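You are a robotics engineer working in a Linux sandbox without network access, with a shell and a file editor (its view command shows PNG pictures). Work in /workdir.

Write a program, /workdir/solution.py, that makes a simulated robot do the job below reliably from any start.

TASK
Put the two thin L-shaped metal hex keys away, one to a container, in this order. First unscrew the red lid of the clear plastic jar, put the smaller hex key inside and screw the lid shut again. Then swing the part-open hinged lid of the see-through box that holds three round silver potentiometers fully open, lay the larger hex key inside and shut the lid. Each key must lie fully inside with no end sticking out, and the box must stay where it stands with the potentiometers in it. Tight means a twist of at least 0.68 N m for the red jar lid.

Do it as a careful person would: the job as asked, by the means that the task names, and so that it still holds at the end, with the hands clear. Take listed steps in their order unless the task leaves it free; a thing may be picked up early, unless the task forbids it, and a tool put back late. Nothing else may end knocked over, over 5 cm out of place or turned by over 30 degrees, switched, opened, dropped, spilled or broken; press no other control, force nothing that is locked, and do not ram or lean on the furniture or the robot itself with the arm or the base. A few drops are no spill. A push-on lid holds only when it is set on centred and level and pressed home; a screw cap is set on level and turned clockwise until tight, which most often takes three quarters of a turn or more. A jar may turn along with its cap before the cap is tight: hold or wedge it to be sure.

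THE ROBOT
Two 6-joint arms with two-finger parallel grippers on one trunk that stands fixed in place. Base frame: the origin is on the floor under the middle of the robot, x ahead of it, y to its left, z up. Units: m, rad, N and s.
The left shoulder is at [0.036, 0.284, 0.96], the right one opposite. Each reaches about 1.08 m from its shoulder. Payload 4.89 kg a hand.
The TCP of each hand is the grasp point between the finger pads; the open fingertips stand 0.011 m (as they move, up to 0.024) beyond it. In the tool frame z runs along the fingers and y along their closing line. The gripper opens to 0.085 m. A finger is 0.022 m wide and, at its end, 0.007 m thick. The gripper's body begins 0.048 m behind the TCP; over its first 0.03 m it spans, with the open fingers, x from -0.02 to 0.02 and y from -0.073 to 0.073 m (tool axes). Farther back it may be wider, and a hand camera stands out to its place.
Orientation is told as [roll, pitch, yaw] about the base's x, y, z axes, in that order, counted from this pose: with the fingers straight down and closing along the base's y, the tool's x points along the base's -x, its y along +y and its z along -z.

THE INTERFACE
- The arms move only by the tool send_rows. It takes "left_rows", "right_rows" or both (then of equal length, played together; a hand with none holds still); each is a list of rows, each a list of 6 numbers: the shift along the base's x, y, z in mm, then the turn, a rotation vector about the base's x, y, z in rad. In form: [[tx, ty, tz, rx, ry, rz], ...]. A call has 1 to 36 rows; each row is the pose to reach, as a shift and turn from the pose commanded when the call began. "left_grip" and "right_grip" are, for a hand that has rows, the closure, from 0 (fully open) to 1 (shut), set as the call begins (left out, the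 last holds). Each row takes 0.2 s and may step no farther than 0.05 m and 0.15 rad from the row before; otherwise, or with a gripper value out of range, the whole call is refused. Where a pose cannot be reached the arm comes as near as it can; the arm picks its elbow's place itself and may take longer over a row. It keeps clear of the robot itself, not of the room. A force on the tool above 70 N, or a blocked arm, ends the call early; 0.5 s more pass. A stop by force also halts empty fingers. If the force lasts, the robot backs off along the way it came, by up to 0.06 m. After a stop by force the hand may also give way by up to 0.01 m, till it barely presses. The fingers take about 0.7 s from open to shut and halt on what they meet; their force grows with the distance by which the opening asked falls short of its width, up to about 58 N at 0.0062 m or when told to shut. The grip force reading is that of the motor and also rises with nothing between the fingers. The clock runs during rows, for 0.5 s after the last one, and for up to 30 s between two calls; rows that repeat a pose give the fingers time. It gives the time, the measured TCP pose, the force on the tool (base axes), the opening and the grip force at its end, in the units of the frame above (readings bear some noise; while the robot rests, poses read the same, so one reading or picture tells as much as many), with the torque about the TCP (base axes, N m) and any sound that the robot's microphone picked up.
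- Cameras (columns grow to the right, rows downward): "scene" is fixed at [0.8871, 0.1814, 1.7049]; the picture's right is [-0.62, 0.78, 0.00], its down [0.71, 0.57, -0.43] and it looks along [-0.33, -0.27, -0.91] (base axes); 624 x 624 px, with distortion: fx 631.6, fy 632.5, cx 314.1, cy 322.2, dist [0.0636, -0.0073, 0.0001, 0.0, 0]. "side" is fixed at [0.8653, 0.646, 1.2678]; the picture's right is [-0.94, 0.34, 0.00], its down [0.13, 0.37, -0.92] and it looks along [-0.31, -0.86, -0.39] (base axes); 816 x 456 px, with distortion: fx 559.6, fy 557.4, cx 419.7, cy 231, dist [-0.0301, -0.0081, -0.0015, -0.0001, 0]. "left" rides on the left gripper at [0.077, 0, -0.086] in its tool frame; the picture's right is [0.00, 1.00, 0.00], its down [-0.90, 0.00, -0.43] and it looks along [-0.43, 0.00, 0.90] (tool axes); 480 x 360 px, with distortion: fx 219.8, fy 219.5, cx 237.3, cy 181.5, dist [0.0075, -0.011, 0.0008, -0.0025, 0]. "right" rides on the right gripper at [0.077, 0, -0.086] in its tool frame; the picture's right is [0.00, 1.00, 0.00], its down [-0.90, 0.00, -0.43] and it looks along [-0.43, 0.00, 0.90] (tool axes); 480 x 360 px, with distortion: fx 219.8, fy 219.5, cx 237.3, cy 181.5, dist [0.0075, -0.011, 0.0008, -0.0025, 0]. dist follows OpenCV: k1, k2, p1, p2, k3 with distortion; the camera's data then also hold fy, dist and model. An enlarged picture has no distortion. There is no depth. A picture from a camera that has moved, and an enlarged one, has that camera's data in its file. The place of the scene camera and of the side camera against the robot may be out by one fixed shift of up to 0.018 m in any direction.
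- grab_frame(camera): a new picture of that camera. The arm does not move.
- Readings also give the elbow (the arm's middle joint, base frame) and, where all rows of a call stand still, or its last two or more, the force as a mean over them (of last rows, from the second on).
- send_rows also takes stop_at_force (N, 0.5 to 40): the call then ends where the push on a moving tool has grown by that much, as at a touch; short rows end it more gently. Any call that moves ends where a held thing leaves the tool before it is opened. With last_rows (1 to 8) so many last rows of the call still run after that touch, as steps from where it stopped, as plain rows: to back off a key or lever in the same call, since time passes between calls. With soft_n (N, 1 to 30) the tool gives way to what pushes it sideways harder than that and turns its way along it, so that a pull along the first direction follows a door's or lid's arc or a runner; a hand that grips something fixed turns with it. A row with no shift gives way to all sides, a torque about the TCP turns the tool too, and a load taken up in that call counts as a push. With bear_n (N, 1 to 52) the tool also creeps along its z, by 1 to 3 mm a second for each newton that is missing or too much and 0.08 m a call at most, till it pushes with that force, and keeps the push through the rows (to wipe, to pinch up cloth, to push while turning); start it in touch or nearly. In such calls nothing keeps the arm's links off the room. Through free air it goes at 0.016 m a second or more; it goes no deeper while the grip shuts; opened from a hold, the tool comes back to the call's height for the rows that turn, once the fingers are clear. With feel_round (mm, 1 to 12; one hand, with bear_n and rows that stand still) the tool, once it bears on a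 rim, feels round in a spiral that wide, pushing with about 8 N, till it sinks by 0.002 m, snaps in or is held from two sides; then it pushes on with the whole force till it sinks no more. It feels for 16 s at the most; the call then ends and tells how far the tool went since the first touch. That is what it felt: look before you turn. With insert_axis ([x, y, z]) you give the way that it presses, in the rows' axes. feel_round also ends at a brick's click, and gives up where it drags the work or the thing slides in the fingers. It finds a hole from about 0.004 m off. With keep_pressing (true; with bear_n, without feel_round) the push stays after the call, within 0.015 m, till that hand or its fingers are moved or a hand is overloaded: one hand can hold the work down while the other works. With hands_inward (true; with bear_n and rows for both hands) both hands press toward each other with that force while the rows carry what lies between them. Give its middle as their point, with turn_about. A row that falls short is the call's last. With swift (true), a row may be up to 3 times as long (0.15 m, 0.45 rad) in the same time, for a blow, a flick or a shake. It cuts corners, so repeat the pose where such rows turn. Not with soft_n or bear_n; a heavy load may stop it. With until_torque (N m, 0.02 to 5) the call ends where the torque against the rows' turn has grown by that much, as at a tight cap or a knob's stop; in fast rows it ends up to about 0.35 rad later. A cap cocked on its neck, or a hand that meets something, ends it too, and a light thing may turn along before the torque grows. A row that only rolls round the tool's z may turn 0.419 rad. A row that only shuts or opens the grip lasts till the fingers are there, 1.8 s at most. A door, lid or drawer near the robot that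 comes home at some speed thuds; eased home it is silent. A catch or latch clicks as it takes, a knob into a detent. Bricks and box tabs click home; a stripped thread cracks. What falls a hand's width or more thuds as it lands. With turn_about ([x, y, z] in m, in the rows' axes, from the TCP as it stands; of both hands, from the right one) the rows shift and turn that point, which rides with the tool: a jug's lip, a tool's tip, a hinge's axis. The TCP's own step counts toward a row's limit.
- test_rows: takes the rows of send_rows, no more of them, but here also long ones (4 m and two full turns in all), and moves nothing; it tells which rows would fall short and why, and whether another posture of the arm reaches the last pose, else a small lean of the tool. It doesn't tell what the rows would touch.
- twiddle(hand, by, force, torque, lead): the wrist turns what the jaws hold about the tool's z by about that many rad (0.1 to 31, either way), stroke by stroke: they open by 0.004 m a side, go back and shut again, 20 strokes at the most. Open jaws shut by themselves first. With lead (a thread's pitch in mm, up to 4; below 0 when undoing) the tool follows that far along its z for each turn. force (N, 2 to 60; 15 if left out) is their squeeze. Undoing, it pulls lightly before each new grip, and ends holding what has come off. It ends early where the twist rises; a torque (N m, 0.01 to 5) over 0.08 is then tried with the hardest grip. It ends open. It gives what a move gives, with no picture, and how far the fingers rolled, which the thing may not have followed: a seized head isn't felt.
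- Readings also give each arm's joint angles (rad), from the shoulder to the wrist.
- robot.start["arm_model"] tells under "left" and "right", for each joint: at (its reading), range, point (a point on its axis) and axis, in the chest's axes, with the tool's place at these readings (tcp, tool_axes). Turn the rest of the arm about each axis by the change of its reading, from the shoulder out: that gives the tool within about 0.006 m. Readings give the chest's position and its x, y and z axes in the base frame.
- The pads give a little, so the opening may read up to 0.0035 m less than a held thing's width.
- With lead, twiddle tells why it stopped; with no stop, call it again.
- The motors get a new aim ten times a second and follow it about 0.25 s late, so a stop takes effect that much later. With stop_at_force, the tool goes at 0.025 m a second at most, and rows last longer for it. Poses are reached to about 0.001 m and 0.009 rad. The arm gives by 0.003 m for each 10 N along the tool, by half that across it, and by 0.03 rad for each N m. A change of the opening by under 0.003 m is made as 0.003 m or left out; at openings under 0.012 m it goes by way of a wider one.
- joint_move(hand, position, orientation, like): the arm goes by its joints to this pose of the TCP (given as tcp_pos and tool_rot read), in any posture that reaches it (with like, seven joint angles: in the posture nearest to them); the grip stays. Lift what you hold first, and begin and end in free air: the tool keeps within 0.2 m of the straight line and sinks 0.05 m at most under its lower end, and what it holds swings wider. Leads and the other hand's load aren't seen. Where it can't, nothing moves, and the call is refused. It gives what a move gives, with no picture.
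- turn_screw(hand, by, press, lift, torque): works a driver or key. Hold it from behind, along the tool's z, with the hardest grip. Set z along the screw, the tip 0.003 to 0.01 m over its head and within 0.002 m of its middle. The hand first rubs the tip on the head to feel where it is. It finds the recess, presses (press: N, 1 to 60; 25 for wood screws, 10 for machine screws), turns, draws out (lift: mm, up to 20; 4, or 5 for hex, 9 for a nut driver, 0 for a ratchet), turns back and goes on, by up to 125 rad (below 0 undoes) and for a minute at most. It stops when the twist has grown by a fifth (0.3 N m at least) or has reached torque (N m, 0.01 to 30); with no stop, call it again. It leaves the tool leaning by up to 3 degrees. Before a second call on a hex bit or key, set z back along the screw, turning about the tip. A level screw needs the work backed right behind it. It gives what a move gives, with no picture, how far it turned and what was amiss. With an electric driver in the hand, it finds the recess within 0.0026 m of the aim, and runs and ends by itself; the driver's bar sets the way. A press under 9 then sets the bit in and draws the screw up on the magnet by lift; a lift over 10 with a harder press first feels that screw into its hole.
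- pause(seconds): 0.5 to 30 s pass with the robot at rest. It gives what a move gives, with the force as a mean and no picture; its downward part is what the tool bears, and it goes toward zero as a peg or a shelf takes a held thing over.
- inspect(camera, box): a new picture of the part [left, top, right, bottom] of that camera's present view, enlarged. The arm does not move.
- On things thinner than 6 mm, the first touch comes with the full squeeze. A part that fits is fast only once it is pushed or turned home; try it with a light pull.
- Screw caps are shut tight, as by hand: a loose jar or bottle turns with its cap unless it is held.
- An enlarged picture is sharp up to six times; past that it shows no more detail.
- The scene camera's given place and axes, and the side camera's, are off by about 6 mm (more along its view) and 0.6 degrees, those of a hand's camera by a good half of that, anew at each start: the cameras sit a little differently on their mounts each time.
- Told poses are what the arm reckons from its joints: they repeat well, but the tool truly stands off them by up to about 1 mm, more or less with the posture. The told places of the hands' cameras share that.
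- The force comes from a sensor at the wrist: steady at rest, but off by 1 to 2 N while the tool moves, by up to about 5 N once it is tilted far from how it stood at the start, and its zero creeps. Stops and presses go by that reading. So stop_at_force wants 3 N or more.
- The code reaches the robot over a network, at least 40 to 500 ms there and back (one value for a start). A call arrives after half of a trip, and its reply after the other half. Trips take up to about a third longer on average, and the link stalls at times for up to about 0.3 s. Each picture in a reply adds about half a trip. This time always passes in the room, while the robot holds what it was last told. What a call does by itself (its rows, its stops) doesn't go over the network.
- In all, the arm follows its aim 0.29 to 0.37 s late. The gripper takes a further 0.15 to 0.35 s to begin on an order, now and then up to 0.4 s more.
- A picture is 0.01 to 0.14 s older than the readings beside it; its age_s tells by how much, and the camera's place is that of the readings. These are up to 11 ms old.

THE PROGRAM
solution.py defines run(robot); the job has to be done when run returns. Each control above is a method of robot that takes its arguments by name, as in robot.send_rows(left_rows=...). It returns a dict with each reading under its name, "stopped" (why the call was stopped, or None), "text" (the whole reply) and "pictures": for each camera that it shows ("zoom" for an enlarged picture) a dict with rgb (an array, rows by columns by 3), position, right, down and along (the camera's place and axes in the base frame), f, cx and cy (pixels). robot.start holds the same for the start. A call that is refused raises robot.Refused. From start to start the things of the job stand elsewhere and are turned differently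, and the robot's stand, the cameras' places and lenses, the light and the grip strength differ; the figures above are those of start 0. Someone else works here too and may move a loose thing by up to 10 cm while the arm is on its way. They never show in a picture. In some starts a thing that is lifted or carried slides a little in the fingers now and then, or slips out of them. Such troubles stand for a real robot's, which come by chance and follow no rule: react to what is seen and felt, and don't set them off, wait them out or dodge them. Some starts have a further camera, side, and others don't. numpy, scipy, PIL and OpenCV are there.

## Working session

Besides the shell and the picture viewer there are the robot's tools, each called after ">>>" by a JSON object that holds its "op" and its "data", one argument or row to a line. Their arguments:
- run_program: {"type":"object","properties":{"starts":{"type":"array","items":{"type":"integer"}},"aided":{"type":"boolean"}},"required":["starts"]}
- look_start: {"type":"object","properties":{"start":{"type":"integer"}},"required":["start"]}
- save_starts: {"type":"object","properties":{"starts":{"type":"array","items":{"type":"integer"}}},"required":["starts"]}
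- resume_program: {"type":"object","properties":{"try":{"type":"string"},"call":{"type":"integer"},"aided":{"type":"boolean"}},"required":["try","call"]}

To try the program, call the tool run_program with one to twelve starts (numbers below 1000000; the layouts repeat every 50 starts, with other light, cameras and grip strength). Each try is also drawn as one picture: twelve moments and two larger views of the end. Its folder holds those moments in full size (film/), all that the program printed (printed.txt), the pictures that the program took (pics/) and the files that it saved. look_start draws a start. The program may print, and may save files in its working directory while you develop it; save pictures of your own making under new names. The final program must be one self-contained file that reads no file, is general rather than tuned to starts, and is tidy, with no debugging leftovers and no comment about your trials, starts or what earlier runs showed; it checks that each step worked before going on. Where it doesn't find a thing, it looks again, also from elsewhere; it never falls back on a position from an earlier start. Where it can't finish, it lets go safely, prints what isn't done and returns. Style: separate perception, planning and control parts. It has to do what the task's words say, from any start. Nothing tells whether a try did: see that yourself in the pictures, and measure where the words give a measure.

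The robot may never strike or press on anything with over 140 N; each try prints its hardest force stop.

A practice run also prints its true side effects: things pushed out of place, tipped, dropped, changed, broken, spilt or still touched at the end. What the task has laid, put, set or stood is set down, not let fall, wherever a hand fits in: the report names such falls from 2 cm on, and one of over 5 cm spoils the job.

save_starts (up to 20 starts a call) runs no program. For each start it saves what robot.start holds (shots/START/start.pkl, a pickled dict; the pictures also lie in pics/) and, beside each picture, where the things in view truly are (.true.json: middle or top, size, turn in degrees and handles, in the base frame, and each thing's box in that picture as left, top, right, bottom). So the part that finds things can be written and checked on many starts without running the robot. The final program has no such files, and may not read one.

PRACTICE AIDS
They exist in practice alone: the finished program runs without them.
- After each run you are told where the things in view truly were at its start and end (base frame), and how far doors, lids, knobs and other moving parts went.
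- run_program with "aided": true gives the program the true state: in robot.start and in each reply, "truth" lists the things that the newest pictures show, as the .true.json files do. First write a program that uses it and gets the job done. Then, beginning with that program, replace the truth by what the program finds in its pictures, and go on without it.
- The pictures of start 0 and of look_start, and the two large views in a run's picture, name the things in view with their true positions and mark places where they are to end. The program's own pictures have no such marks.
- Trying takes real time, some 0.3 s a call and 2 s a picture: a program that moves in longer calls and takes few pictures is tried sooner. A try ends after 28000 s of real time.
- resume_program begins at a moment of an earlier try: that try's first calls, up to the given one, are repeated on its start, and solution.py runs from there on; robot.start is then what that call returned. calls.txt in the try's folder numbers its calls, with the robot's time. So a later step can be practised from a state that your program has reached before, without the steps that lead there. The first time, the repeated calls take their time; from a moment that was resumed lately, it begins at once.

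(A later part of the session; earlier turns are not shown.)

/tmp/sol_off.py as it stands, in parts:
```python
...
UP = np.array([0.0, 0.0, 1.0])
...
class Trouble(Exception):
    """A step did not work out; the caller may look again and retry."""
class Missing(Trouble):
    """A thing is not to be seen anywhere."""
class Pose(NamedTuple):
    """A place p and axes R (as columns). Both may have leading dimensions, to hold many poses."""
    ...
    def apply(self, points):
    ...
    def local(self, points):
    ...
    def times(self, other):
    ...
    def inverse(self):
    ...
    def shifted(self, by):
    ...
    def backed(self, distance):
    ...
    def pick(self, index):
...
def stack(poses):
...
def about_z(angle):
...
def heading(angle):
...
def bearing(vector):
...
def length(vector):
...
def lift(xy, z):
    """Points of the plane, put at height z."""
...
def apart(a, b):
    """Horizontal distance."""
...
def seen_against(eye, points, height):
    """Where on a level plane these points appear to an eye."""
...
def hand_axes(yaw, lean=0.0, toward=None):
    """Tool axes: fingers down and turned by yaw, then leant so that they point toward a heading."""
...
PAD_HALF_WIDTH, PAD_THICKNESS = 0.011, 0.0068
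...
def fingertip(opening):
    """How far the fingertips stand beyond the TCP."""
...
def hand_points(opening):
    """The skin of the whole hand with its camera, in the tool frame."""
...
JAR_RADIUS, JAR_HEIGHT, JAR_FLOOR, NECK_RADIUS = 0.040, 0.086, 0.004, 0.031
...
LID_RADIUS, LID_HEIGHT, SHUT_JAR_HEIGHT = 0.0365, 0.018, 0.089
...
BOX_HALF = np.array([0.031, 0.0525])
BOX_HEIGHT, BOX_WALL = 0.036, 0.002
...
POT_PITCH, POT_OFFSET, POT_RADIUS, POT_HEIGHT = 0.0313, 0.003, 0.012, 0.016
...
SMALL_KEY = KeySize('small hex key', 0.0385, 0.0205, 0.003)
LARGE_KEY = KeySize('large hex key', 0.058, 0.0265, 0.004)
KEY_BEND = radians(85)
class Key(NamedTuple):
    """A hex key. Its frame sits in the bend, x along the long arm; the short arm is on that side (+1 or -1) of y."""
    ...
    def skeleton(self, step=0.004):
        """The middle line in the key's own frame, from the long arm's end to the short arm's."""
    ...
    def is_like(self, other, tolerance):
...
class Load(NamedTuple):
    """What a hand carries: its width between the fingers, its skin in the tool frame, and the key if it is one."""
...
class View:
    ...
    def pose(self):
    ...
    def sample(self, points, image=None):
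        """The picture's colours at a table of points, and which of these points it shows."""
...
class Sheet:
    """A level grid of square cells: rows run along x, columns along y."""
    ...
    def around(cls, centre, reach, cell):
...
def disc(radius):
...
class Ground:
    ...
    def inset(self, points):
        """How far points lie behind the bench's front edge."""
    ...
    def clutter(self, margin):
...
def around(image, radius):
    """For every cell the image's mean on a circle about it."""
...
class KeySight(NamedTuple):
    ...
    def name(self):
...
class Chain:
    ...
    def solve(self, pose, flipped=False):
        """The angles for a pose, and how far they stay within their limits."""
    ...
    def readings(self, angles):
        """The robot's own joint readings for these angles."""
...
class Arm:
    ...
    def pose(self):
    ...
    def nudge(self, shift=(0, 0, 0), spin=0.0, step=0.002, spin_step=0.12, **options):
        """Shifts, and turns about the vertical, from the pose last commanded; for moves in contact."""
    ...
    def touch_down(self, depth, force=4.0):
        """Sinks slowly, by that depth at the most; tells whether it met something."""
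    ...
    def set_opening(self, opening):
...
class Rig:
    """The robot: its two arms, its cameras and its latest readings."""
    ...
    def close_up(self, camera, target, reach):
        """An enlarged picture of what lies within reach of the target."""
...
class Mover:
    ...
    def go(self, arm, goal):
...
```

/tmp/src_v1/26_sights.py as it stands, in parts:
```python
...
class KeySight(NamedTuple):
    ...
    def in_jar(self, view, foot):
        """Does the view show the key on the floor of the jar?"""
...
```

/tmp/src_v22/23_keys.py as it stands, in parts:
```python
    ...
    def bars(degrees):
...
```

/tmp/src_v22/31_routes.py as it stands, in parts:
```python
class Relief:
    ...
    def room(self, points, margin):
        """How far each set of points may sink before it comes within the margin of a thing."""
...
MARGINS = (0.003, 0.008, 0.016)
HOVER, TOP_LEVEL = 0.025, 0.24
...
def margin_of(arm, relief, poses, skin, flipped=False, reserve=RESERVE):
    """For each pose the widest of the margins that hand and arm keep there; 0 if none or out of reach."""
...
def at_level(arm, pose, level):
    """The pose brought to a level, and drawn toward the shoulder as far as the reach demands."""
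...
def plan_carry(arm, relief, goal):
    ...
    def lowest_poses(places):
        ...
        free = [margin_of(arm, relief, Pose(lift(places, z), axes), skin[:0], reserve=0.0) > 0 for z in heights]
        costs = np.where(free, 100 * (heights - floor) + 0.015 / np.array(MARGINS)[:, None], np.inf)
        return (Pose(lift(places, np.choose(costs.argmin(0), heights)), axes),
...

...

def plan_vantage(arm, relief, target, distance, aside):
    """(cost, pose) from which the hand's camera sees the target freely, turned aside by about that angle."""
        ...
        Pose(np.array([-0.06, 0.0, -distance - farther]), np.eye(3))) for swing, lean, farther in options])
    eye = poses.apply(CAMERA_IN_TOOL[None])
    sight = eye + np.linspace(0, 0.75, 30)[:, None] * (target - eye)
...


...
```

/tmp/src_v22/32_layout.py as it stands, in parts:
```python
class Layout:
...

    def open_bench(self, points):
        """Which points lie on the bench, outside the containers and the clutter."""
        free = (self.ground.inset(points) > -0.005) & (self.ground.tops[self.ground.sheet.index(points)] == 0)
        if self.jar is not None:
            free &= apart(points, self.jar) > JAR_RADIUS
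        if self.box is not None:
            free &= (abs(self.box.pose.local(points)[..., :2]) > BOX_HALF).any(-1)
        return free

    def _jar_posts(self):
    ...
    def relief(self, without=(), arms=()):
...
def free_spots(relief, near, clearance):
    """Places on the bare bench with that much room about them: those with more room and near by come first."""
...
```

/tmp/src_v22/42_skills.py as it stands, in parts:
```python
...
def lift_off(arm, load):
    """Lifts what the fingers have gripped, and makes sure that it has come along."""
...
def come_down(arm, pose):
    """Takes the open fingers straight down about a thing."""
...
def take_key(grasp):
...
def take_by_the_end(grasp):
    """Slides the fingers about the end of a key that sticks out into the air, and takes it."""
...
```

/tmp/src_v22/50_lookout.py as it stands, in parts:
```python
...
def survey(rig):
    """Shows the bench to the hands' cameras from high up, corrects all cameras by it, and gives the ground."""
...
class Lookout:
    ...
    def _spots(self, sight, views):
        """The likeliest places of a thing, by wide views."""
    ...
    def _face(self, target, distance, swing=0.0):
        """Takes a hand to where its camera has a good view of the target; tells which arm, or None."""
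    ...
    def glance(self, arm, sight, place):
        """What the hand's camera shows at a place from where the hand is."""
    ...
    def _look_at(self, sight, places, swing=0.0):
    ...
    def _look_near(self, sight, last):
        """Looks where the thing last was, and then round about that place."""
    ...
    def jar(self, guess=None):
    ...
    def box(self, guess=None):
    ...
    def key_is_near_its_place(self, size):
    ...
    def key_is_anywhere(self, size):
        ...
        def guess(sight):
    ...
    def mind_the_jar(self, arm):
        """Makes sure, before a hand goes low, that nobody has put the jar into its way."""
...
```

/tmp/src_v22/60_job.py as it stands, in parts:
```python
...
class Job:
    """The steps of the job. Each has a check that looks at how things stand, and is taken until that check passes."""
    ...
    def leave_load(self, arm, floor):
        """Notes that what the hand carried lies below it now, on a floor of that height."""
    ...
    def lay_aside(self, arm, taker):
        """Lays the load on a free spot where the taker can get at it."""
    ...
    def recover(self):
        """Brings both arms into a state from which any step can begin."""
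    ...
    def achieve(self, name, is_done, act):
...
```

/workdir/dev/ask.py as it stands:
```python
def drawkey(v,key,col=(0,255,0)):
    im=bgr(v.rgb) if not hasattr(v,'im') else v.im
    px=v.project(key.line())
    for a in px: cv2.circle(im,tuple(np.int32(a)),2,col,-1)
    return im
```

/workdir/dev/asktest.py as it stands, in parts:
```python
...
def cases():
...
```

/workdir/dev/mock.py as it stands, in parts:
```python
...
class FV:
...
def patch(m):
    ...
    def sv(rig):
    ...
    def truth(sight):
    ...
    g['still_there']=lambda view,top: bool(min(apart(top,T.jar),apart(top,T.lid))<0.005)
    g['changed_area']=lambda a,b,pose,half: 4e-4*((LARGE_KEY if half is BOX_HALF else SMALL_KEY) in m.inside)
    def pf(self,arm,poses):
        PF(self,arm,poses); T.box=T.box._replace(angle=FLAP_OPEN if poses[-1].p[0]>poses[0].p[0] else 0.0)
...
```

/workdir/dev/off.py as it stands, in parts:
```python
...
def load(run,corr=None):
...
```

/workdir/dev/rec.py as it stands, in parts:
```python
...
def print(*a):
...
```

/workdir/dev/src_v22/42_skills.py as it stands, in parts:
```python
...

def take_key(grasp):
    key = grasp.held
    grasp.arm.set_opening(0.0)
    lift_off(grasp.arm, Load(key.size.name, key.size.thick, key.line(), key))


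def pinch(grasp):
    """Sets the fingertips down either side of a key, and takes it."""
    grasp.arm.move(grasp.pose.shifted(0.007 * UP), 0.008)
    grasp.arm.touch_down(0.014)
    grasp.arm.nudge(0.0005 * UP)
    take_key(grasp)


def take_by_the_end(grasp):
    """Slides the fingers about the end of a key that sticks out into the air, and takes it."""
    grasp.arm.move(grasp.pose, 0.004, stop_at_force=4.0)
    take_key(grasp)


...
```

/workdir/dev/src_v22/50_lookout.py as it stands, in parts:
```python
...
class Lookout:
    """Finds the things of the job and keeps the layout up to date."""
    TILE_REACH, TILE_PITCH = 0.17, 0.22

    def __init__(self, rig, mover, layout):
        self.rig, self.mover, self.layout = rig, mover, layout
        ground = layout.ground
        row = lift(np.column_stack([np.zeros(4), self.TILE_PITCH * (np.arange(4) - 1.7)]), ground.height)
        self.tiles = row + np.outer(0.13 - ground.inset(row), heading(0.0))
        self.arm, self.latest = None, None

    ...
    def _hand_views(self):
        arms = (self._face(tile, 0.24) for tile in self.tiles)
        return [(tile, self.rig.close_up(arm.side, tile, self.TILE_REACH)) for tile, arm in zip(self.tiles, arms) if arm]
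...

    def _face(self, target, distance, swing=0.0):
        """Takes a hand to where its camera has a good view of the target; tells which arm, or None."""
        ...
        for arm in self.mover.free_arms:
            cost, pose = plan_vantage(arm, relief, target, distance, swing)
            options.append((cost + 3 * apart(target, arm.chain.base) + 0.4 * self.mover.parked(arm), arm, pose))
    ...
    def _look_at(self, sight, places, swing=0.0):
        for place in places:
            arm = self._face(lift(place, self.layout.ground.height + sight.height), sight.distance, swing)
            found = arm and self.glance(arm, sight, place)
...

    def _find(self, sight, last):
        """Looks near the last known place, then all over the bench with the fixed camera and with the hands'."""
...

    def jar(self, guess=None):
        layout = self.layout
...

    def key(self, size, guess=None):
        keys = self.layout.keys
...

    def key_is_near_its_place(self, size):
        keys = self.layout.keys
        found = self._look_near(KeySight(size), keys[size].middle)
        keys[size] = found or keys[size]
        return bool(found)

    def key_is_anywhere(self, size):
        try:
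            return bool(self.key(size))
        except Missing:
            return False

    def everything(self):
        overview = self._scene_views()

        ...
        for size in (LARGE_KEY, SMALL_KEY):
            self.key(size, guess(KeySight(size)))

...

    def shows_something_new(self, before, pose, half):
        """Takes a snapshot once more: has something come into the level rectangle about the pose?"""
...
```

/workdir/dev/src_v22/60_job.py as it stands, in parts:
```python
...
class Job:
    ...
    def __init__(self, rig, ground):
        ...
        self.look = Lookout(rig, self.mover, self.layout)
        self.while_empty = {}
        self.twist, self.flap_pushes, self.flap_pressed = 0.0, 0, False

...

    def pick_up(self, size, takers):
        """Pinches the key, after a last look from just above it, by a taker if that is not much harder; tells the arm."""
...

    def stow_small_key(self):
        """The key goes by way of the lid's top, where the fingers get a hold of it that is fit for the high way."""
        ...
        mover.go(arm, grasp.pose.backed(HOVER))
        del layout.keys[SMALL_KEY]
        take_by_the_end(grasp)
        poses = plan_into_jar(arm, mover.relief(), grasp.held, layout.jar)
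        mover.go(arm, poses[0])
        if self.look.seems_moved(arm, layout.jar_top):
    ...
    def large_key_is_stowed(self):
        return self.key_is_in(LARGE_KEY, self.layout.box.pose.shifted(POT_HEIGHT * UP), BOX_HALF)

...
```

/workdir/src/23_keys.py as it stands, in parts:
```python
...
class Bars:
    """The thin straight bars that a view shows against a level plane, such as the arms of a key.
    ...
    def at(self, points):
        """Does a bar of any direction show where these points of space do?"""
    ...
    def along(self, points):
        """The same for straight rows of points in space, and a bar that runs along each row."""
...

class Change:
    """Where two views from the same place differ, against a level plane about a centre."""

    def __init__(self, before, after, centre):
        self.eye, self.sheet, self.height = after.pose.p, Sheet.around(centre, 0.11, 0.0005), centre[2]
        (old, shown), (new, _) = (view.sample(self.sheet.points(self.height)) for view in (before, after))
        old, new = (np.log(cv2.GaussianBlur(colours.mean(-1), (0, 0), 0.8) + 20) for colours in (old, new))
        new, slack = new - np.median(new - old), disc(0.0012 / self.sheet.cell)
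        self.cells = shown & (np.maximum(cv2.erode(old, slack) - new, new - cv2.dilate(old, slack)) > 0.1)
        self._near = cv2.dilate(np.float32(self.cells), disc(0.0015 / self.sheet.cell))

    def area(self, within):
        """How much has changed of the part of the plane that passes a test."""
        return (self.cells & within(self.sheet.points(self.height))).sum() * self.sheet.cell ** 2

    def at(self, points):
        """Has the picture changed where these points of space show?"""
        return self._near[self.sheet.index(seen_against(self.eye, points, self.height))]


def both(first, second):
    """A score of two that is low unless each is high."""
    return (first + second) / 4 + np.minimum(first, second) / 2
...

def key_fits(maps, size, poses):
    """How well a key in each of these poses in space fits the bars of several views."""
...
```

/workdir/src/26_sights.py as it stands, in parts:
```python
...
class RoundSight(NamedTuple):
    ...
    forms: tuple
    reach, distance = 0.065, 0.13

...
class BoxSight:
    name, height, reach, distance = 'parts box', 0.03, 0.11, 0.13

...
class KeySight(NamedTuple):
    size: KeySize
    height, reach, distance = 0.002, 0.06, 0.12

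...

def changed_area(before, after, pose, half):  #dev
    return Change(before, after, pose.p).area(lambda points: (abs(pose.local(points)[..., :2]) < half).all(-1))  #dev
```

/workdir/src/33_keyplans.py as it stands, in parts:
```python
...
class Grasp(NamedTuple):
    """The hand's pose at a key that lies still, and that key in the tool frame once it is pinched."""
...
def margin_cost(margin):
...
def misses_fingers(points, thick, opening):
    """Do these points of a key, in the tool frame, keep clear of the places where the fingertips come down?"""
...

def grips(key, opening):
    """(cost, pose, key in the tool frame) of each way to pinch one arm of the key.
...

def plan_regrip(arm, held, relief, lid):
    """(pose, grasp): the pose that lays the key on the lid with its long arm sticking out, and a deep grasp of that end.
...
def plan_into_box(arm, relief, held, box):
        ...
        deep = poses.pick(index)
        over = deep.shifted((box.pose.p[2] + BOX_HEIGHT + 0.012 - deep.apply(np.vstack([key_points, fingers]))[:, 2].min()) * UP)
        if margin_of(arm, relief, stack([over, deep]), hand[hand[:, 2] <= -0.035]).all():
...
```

View /tmp/m.png

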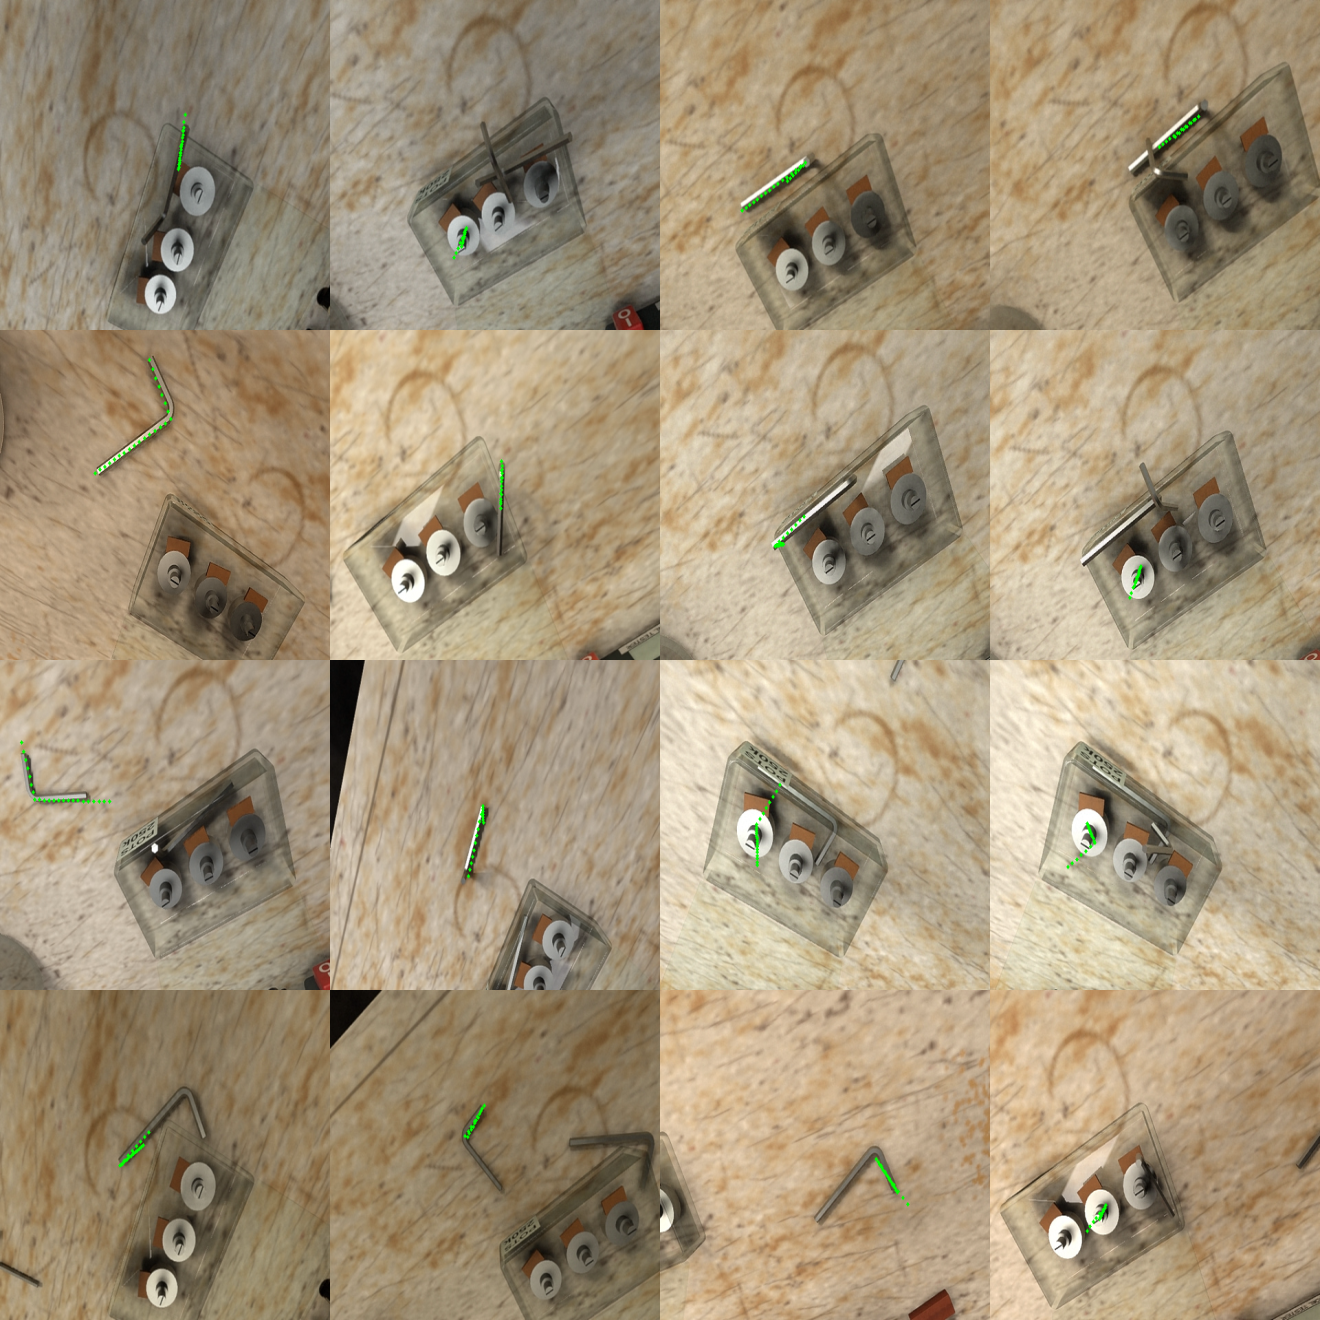

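```bash
cd /workdir && python - <<'E'
exec(open('/workdir/dev/asktest.py').read())
for s,size,place,b,a,vs,L,t in cases():
    print(s,size.name[:5],[(round(np.degrees(bearing(v.pose.p-place))),round(np.degrees(math.atan2(apart(v.pose.p,place),v.pose.p[2]-place[2]-0.02)))) for v in [a]+vs], (1000*(t['centre']-place)).round())
E
```

```text
0 large [(-161, 7), (69, 4), (115, 4), (-131, 3), (-50, 3)] [  4. -14.  27.]
0 small [(149, 8), (69, 4), (152, 15), (-136, 3), (-49, 4)] [-1. -1. 26.]
6 large [(-18, 7), (81, 3), (164, 3), (-116, 4), (-35, 4)] [ -9. -30.  12.]
6 small [(57, 12), (80, 3), (159, 4), (-119, 4), (-35, 4)] [ 0.  4. 26.]
11 large [(133, 9), (122, 4), (-156, 5), (-71, 4), (-16, 4)] [-21. -32.   2.]
11 small [(-121, 23), (130, 4), (168, 4), (-111, 4), (-27, 4)] [ 2.  1. 31.]
12 large [(54, 8), (79, 4), (155, 4), (-122, 4), (-42, 4)] [ 0. -4. 30.]
12 small [(30, 5), (78, 4), (157, 4), (-115, 4), (-41, 4)] [ 0.  3. 25.]
13 large [(138, 24), (32, 6), (152, 18), (-89, 6), (-47, 6)] [ 7. 12. 13.]
13 small [(-147, 10), (72, 6), (115, 6), (-122, 6), (-44, 6)] [-10. -19.   7.]
14 large [(-141, 25), (90, 5), (-152, 18), (-30, 6), (-8, 5)] [  7. -15.   6.]
14 small [(-142, 24), (90, 6), (-151, 18), (-27, 5), (-9, 6)] [ 5.  4. 24.]
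18 large [(-164, 7), (71, 5), (113, 5), (-127, 4), (-48, 5)] [-5. 11.  2.]
18 small [(70, 16), (66, 5), (147, 4), (-133, 4), (-53, 4)] [-8. -5.  2.]
19 large [(-98, 32), (81, 6), (161, 5), (-122, 6), (-35, 6)] [24. 17.  1.]
19 small [(-93, 8), (73, 6), (151, 6), (-127, 6), (-44, 6)] [ 8. -6. 22.]
```

```bash
cd /workdir && python - <<'E'
def sub(p,a,b,n=1):
    s=open(p).read(); assert s.count(a)==n,(p,a,s.count(a)); open(p,'w').write(s.replace(a,b)) 
def cut(p,a,b,new):
    s=open(p).read(); i=s.index(a); j=s.index(b,i) if b else len(s); open(p,'w').write(s[:i]+new+s[j:])
cut('src/26_sights.py','\n\ndef changed_area',None,'')
# vantage
cut('src/31_routes.py','def plan_vantage','    eye = poses','''def plan_vantage(arm, relief, target, offset, aside):
    """(cost, pose) from which the hand's camera sees the target freely.

    The hand stands at about that offset from it, in its own axes, and is turned aside by about that angle.
    """
    outward = bearing(target - arm.chain.base)
    options = list(itertools.product(np.radians(np.arange(-180, 180, 20)), np.radians([0, 12, 24, 36]), (0, 0.04)))
    poses = stack([Pose(target, hand_axes(outward + aside + swing, lean, outward))
                   .times(Pose(np.array(offset), np.eye(3))).backed(farther) for swing, lean, farther in options])
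''')
p='src/50_lookout.py'
sub(p,'''    TILE_REACH, TILE_PITCH = 0.17, 0.22
''','''    TILE_REACH, TILE_PITCH = 0.17, 0.22

    # Where the hand stands for a view, from the target and in its own axes.
    CLOSE, FAR = (-0.06, 0.0, -0.125), (-0.06, 0.0, -0.24)
    SLANTED = (-0.07, 0.09, -0.11), (0.02, 0.0, -0.11), (-0.07, -0.09, -0.11)
''')
sub(p,"self.arm, self.latest = None, None","self.arm, self.latest, self.while_empty = None, None, {}")
sub(p,"self._face(tile, 0.24)","self._face(tile, self.FAR)")
sub(p,"def _face(self, target, distance, swing=0.0):","def _face(self, target, offset, swing=0.0):")
sub(p,"plan_vantage(arm, relief, target, distance, swing)","plan_vantage(arm, relief, target, offset, swing)")
sub(p,"sight.height), sight.distance, swing)","sight.height), self.CLOSE, swing)")
sub('src/26_sights.py',"    reach, distance = 0.065, 0.13","    reach = 0.065")
sub('src/26_sights.py',"name, height, reach, distance = 'parts box', 0.03, 0.11, 0.13","name, height, reach = 'parts box', 0.03, 0.11")
sub('src/26_sights.py',"height, reach, distance = 0.002, 0.06, 0.12","height, reach = 0.002, 0.06")
cut(p,'    def _find(self','    def jar(self','''    def _look_askew(self, size, last):
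        """Looks from three sides for a key that stands on edge, leans or hangs on something near that place."""
        layout, foot = self.layout, lift(last, self.layout.ground.height)
        height = 0.025 + (JAR_HEIGHT if apart(foot, layout.jar) < 2 * JAR_RADIUS else BOX_HEIGHT)
        change = self.change(size) if size in self.while_empty else None
        arms = (self._face(foot + height / 2 * UP, offset) for offset in self.SLANTED)
        views = [self.rig.close_up(arm.side, foot + height / 2 * UP, 0.09) for arm in arms if arm]
        key = find_key_askew(views, change, size, foot, height) if len(views) > 1 else None
        print('askew', size.name, foot.round(4).tolist(), round(height, 3), key and key.middle.round(3))  #dev
        return None if key is None or layout.encloses(key.line()) else key

    def _look_all_over(self, sight):
        """Searches the bench with the fixed camera, and then with the hands'."""
        for views, swing in ((self._scene_views, 1.2), (self._hand_views, -1.2)):
            found = self._look_at(sight, self._spots(sight, views()), swing)
            if found:
                return found
        raise Missing(f'the {sight.name} is not to be seen')

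    def _find(self, sight, last):
        return (last is not None and self._look_near(sight, last)) or self._look_all_over(sight)

''')
cut(p,'    def key(self, size','    def key_is_anywhere','''    def key_is_near_its_place(self, size):
        keys = self.layout.keys
        found = size in keys and (self._look_near(KeySight(size), keys[size].middle)
                                  or self._look_askew(size, keys[size].middle))
        if found:
            keys[size] = found
        return bool(found)

    def key(self, size):
        if not self.key_is_near_its_place(size):
            self.layout.keys[size] = self._look_all_over(KeySight(size))
        return self.layout.keys[size]

''')
sub(p,"self.key(size, guess(KeySight(size)))","self.layout.keys[size] = self._find(KeySight(size), guess(KeySight(size)))")
cut(p,'    def shows_something_new',None,'''    def change(self, size):
        """Takes the snapshot of the key's empty container once more, and tells what has changed."""
        before = self.while_empty[size]
        arm = self.rig.arms[before.view.camera]
        self.mover.go(arm, before.pose)
        arm.set_opening(before.opening)
        return Change(before.view, self.rig.close_up(arm.side, before.target, before.reach), before.target)
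''')
sub('src/32_layout.py','''    def open_bench(self, points):
        """Which points lie on the bench, outside the containers and the clutter."""
        free = (self.ground.inset(points) > -0.005) & (self.ground.tops[self.ground.sheet.index(points)] == 0)
        if self.jar is not None:
            free &= apart(points, self.jar) > JAR_RADIUS
        if self.box is not None:
            free &= (abs(self.box.pose.local(points)[..., :2]) > BOX_HALF).any(-1)
        return free
''','''    def in_jar(self, points):
        return self.jar is not None and (apart(points, self.jar) < JAR_RADIUS) & (points[..., 2] < self.jar[2] + JAR_HEIGHT)

    def in_box(self, points):
        return self.box is not None and (abs(self.box.pose.local(points)) < (*BOX_HALF, BOX_HEIGHT)).all(-1)

    def encloses(self, points):
        return np.all(self.in_jar(points) | self.in_box(points))

    def open_bench(self, points):
        """Which points lie on the bench, outside the containers and the clutter."""
        free = (self.ground.inset(points) > -0.005) & (self.ground.tops[self.ground.sheet.index(points)] == 0)
        return free & np.logical_not(self.in_jar(points) | self.in_box(points))
''')
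p='src/23_keys.py'
cut(p,'class Change','def both','''class Change:
    """Where two views from the same place differ, against a level plane about a centre."""

    def __init__(self, before, after, centre):
        self.eye, self.sheet, self.height = after.pose.p, Sheet.around(centre, 0.15, 0.0005), centre[2]
        (old, shown), (new, _) = (view.sample(self.sheet.points(self.height)) for view in (before, after))
        old, new = (np.log(cv2.GaussianBlur(colours.mean(-1), (0, 0), 0.8) + 20) for colours in (old, new))
        new, slack = new - np.median((new - old)[shown]), disc(0.0012 / self.sheet.cell)
        self._changed = shown & (np.maximum(cv2.erode(old, slack) - new, new - cv2.dilate(old, slack)) > 0.1)
        self._same = cv2.erode(np.uint8(shown & ~self._changed), disc(0.002 / self.sheet.cell))

    def area(self, holds, height):
        """How much has changed of that part of a level plane which a container holds."""
        points = seen_against(self.eye, self.sheet.points(self.height)[self._changed], height)
        return holds(points).sum() * (self.sheet.cell * (self.eye[2] - height) / (self.eye[2] - self.height)) ** 2

    def rules_out(self, points):
        """Which points of space show where nothing has changed."""
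        return self._same[self.sheet.index(seen_against(self.eye, points, self.height))]


''')
cut(p,'def key_fits',None,'''def key_fits(maps, change, size, poses):
    """How well a key in each of these poses in space fits the bars of several views."""
    def arm(way, reach):
        stations = np.r_[-0.009, -0.006, np.linspace(0.005, reach - 0.001, 12), reach + 0.003, reach + 0.006]
        points = poses.apply(np.outer(stations, way))
        shown = np.array([bars.along(points) for bars in maps])
        shown = (shown.mean(0) + shown.min(0)) / 2 * (1 - 0.7 * change.rules_out(points) if change else 1)
        return shown[..., 2:-2].mean(-1) - 0.15 * shown[..., [0, 1, -2, -1]].sum(-1) * 0.5

    return 0.65 * arm(heading(0.0), size.long) + 0.35 * arm(heading(KEY_BEND), size.short)


def find_key_askew(views, change, size, foot, height):
    """The key that lies anyhow near a place on the bench, up to that height over it, or None."""
    maps = [Bars(view, Sheet.around(foot, 0.13, 0.0007), foot[2] + height / 2) for view in views]
    sheet, random = Sheet.around(foot, 0.065, 0.0015), np.random.default_rng(0)
    cloud = np.vstack([sheet.points(foot[2] + rise).reshape(-1, 3) for rise in np.arange(0.001, height, sheet.cell)])
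    cloud = cloud[change.rules_out(cloud) == 0] if change else cloud
    if len(cloud) < 100:
        return None
    cloud = cloud[np.argsort(np.min([bars.at(cloud) for bars in maps], 0))[-3000:]]
    rows = np.linspace(*random.choice(cloud, (2, 60000)), 12, axis=1)
    rows = rows[abs(length(rows[:, -1] - rows[:, 0]) - 0.6 * size.long) < 0.25 * size.long]
    rows = rows[np.argsort(np.min([bars.along(rows) for bars in maps], 0).mean(-1))[-300:]]
    rows = random.choice(rows, 30000)
    ways = rows[:, -1] - rows[:, 0]
    ways /= length(ways)[:, None]
    across = np.cross(ways, random.normal(size=ways.shape))
    across /= length(across)[:, None]
    poses = Pose(rows[:, 0] - random.uniform(0, 0.6 * size.long, (len(rows), 1)) * ways,
                 np.stack([ways, across, np.cross(ways, across)], -1))
    for spread in (1.0, 0.7, 0.5, 0.3, 0.15, 0.0):
        scores = key_fits(maps, change, size, poses) - (poses.apply(Key(size, 1, None).skeleton())[..., 2].min(-1) < foot[2])
        best = poses.pick(np.repeat(np.argsort(-scores)[:round(1 + 200 * spread)], 25))
        wobble = spread * random.normal(size=(2, len(best.p), 3))
        poses = best.times(Pose(wobble[0] * (0.003, 0.0012, 0.0012),
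                                Rotation.from_rotvec(wobble[1] * (0.3, 0.04, 0.04)).as_matrix()))
    print('askew score', scores.max().round(2))  #dev
    return Key(size, 1, poses.pick(0)) if scores.max() > 0.2 else None
''')
p='src/33_keyplans.py'
cut(p,'def grips(key','def plan_regrip','''def grips(key, floor, opening):
    """(cost, pose, key in the tool frame) of each way to pinch one arm of a key, as deep as the floor allows.

    The hand may lean along that arm, and it may stand askew, as the key turns into line when the fingers shut.
    """
    thick, line, middle = key.size.thick, key.line(), key.middle
    limbs = (0.0, key.size.long), (key.side * KEY_BEND, key.size.short)
    leans, skews = np.radians([0, 8, -8, 16, -16, 24, -24, 32, -32]), np.radians([0, 12, -12, 24, -24])
    for (angle, reach), lean, skew, flip in itertools.product(limbs, leans, skews, (0, math.pi)):
        way = key.pose.R @ heading(angle)
        axes = hand_axes(bearing(way) + skew + flip, lean, bearing(way) + skew)
        lowest = axes @ [-PAD_HALF_WIDTH * np.sign(axes[2, 0].round(3)), 0, fingertip(thick)]
        for station in np.arange(0.01, reach - 0.002, 0.004):
            contact = key.pose.p + station * way
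            pose = Pose(lift(contact, max(floor, contact[2] - 0.006)) - lowest, axes)
            in_line = Pose(contact + about_z(skew) @ (key.pose.p - contact), about_z(skew) @ key.pose.R)
            held = key._replace(pose=pose.inverse().times(in_line))
            if misses_fingers(pose.local(line), thick, opening) and misses_fingers(held.line(), thick, thick + 0.007):
                overhang = max(0.0, station + PAD_HALF_WIDTH / 2 - reach)
                yield ((lean != 0) + 2 * abs(lean) + 4 * abs(skew) + 40 * apart(contact, middle) + 150 * overhang
                       + abs(way[2]), pose, held)


def plan_grasps(arms, relief, key, floor):
    """The grasps of a key that are free and within reach; those cost more that would pinch something else as well."""
    grasps = []
    for opening, extra in ((0.02, 0.0), (0.013, 0.6)):
        costs, poses, helds = zip(*grips(key, floor, opening))
        poses, skin = stack(poses), hand_points(opening)
        pinches_more = relief.room(poses.apply(hand_points(key.size.thick)), MARGINS[0]) < 0
        for arm in arms:
            margin = np.minimum(*(margin_of(arm, relief, poses.shifted(rise * UP), skin) for rise in (0.0, HOVER)))
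            total = costs + margin_cost(margin) + extra + 3 * pinches_more + 2 * apart(poses.p, arm.chain.base)
            grasps += [Grasp(total[index], arm, poses.pick(index), opening, helds[index])
                       for index in np.flatnonzero(margin)]
    return grasps


def plan_handover(arm, held, taker, relief):
    """The pose in which the arm lays the held key on a free spot, turned so that the taker can get at it."""
    skin, now = hand_points(0.02), arm.pose.times(held.pose)
    spins = np.radians(sorted(range(-180, 180, 20), key=abs))
    lay = stack([Pose(about_z(spin) @ (arm.pose.p - now.p), about_z(spin) @ arm.pose.R) for spin in spins])
    lay = lay.shifted(-lay.apply(np.vstack([skin, held.line()]))[0, :, 2].min() * UP)
    ways = spins + bearing(now.R[:, 0])
    take = Pose(0.02 * heading(ways) + fingertip(0) * UP, np.array([hand_axes(way) for way in ways]))
    for spot in free_spots(relief, now.p, 0.055):
        angles = taker.chain.solve(take.shifted(spot + 0.08 * UP))[0]
        handy = (angles[:, 2] > 0.45) & (abs(angles[:, 5]) < 2.4)
        for hand, poses in ((arm, lay), (arm, lay.shifted(2 * HOVER * UP)), (taker, take)):
            if handy.any():
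                handy &= margin_of(hand, relief, poses.shifted(spot), skin) == MARGINS[-1]
        if handy.any():
            return lay.pick(handy.argmax()).shifted(spot)
    raise Trouble(f'no free place to lay the {held.size.name} down')


''')
p='src/42_skills.py'
cut(p,'def take_key','def take_by_the_end','''def take_key(grasp):
    key = grasp.held
    if not -0.001 < grasp.arm.set_opening(0.0) - key.size.thick < 0.0018:
        grasp.arm.set_opening(grasp.opening)
        raise Trouble(f'the {grasp.arm.side} hand did not get hold of the {key.size.name}')
    lift_off(grasp.arm, Load(key.size.name, key.size.thick, key.line(), key))


def pinch(grasp, floor):
    """Sets the fingertips down either side of a key, and takes it; where they are to stand on a floor, they feel for it."""
    on_floor = grasp.pose.apply(hand_points(grasp.opening))[:, 2].min() < floor + 0.002
    come_down(grasp.arm, grasp.pose.shifted(0.007 * UP))
    if grasp.arm.touch_down(0.014 if on_floor else 0.007):
        grasp.arm.nudge(0.0005 * UP)
    take_key(grasp)


''')
p='src/60_job.py'
cut(p,'    def pick_up(self','    def stow_small_key','''    def last_look(self, grasp, key):
        """The grasp of a level key, set right by a look from just above it."""
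        self.mover.go(grasp.arm, at_level(grasp.arm, grasp.pose, grasp.pose.p[2] + 2 * HOVER))
        seen = self.look.glance(grasp.arm, KeySight(key.size), key.middle)
        print('hover look', seen and (1000 * length(seen.line() - key.line()).max()).round(1), round(grasp.cost, 2))  #dev
        if not (seen and seen.is_like(key, 0.005)):
            seen = self.look.key(key.size)
        if not seen.is_like(key, 0.005):
            raise Trouble(f'the {key.size.name} has been moved')
        return grasp._replace(pose=grasp.pose.shifted(seen.middle - key.middle))

    def pick_up(self, key, takers):
        """Pinches the key, by a taker if that is not much harder; tells the arm."""
        layout, mover = self.layout, self.mover
        floor = key.pose.p[2] - key.size.thick / 2 if key.is_level else layout.ground.height
        on_lid = ['lid'] if floor > layout.ground.height + LID_HEIGHT / 2 else []
        grasps = plan_grasps(mover.arms, mover.relief(key.size, *on_lid), key, floor)
        if not grasps:
            raise Trouble(f'no hand gets at the {key.size.name}')
        grasp = min(grasps, key=lambda grasp: grasp.cost + 1.5 * (grasp.arm not in takers))
        self.look.mind_the_jar(self.look.arm)
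        grasp.arm.set_opening(grasp.opening)
        if key.is_level:
            grasp = self.last_look(grasp, key)
        mover.go(grasp.arm, grasp.pose.shifted(HOVER * UP))
        pinch(grasp, floor)
        del layout.keys[key.size]
        return grasp.arm

    def fetch_key(self, size, container):
        """Gets the key, level, into a hand that reaches the container, which has just been looked into; tells the arm."""
        takers, snapshot = self.takers(container), self.look.latest
        for _ in range(3):
            key = self.look.key(size)
            if key.is_level and snapshot:
                self.look.while_empty[size] = snapshot
            arm, snapshot = self.pick_up(key, takers), None
            if key.is_level and arm in takers:
                return arm
            self.lay_aside(arm, takers[0])
        raise Trouble(f'the {size.name} does not come to lie within reach')

    def key_is_in(self, size, holds, level):
        """Has the key come to lie in a container, which holds it at about that level over the bench?"""
        if size not in self.look.while_empty or self.look.key_is_near_its_place(size):
            return False
        area = self.look.change(size).area(holds, self.layout.ground.height + level)
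        print('changed', round(1e6 * area))  #dev
        if area > 8e-5:
            self.layout.keys.pop(size, None)
            return True
        was_let_in = size not in self.layout.keys
        return was_let_in and not self.look.key_is_anywhere(size)

    def small_key_is_stowed(self):
        return self.key_is_in(SMALL_KEY, self.layout.in_jar, JAR_FLOOR)

''')
sub(p,"self.key_is_in(LARGE_KEY, self.layout.box.pose.shifted(POT_HEIGHT * UP), BOX_HALF)","self.key_is_in(LARGE_KEY, self.layout.in_box, POT_HEIGHT)")
sub(p,"        self.while_empty = {}\n","")
sub(p,"""        del layout.keys[SMALL_KEY]
        take_by_the_end(grasp)
""","""        take_by_the_end(grasp)
        del layout.keys[SMALL_KEY]
""")
# lower crossings
sub('src/31_routes.py',"0.015 / np.array(MARGINS)","0.01 / np.array(MARGINS)")
sub('src/33_keyplans.py',"BOX_HEIGHT + 0.012 - deep","BOX_HEIGHT + 0.009 - deep")
E
cat > dev/droptest.py <<'E'
# ---- practice only: lets a key go at the wall of the box and tests how it is got back ----
def _run(robot):
    rig = Rig(robot); job = Job(rig, survey(rig)); look, layout, mover = job.look, job.layout, job.mover
    rng = np.random.default_rng(int(1e6 * rig.arms['left'].pose.p[0] + 1e6*rig.readings['t']) % 1000)
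    job.achieve('find the things', lambda: len(layout.keys) == 2, look.everything)
    job.achieve('open the box', job.box_is_open, job.open_box)
    for size in (LARGE_KEY, SMALL_KEY):
        drops = fails = 0
        while drops < 4 and fails < 3:
            try:
                t = robot.truth[size.name]
                if drops and job.key_is_in(size, layout.in_box, POT_HEIGHT): print('IN', robot.truth[size.name]); break
                look.box(); arm = job.fetch_key(size, layout.box.pose.p); fails = 0
                held = arm.load.key
                for _ in range(300):
                    a = rng.uniform(0.5, 1.5) * math.pi; way = heading(a)
                    edge = way * (BOX_HALF / abs(way[:2])).min() + way * (0.002 + rng.normal() * 0.004)
                    axes = about_z(rng.uniform(0, 7)) @ arm.pose.R
                    pose = Pose(layout.box.pose.apply(edge) + (BOX_HEIGHT + 0.011) * UP - axes @ held.middle, axes)
                    if margin_of(arm, mover.relief(), pose, np.vstack([hand_points(0.02), held.line()])): break
                mover.go(arm, pose); arm.set_opening(0.012); job.leave_load(arm, layout.ground.height); arm.nudge(0.04 * UP, step=0.01)
                drops += 1; print('DROP', size.name, layout.box.pose.p.round(4).tolist(), float(bearing(layout.box.pose.R[:,0])))
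            except Trouble as t:
                print('trouble', t); job.recover(); fails += 1
E
python - <<'E'
p='/workdir/dev/mock.py'; s=open(p).read()
s=s.replace("""    g['changed_area']=lambda a,b,pose,half: 4e-4*((LARGE_KEY if half is BOX_HALF else SMALL_KEY) in m.inside)
""","""    class Ch:
        def __init__(s,*a): pass
        def area(s,holds,h): return 4e-4*((LARGE_KEY if holds.__name__=='in_box' else SMALL_KEY) in m.inside)
    g['Change']=Ch; g['find_key_askew']=lambda *a: None
""")
open(p,'w').write(s)
E
export OMP_NUM_THREADS=1; (SLIP=0.3 python -u dev/mock.py 0 1 2 3 4 5 8 10 > /tmp/a.txt &  SLIP=0.3 python -u dev/mock.py 15 16 17 22 26 27 48 39 > /tmp/b.txt; wait); cat /tmp/a.txt /tmp/b.txt | cut -c1-600
```

```text
0 168 calls 38 pics 1512 rows 10s 2  
1 166 calls 38 pics 1461 rows 10s 2  
2 179 calls 46 pics 1522 rows 11s 2  
3 181 calls 44 pics 1598 rows 12s 2  
4 175 calls 38 pics 1678 rows 10s 2  
5 245 calls 64 pics 2297 rows 20s 2  
8 215 calls 48 pics 1933 rows 14s 2  
10 185 calls 44 pics 1658 rows 11s 2  ['UNREACH 102 [ 0.911 -0.246  0.942]', 'UNREACH 102 [ 0.911 -0.241  0.953]', 'UNREACH 102 [ 0.911 -0.236  0.964]', 'UNREACH 102 [ 0.911 -0.23   0.975]', 'UNREACH 102 [ 0.909 -0.225  0.984]']
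15 194 calls 47 pics 1827 rows 13s 2  
16 212 calls 57 pics 1846 rows 15s 2  
17 168 calls 38 pics 1517 rows 10s 2  
22 204 calls 48 pics 1830 rows 14s 2  
26 179 calls 43 pics 1598 rows 13s 2  
27 184 calls 41 pics 1702 rows 11s 2  
48 168 calls 38 pics 1514 rows 10s 2  
39 187 calls 47 pics 1710 rows 12s 2  
```

```bash
cd /workdir && python dev/build.py rec droptest
```

```text
2354 lines
```

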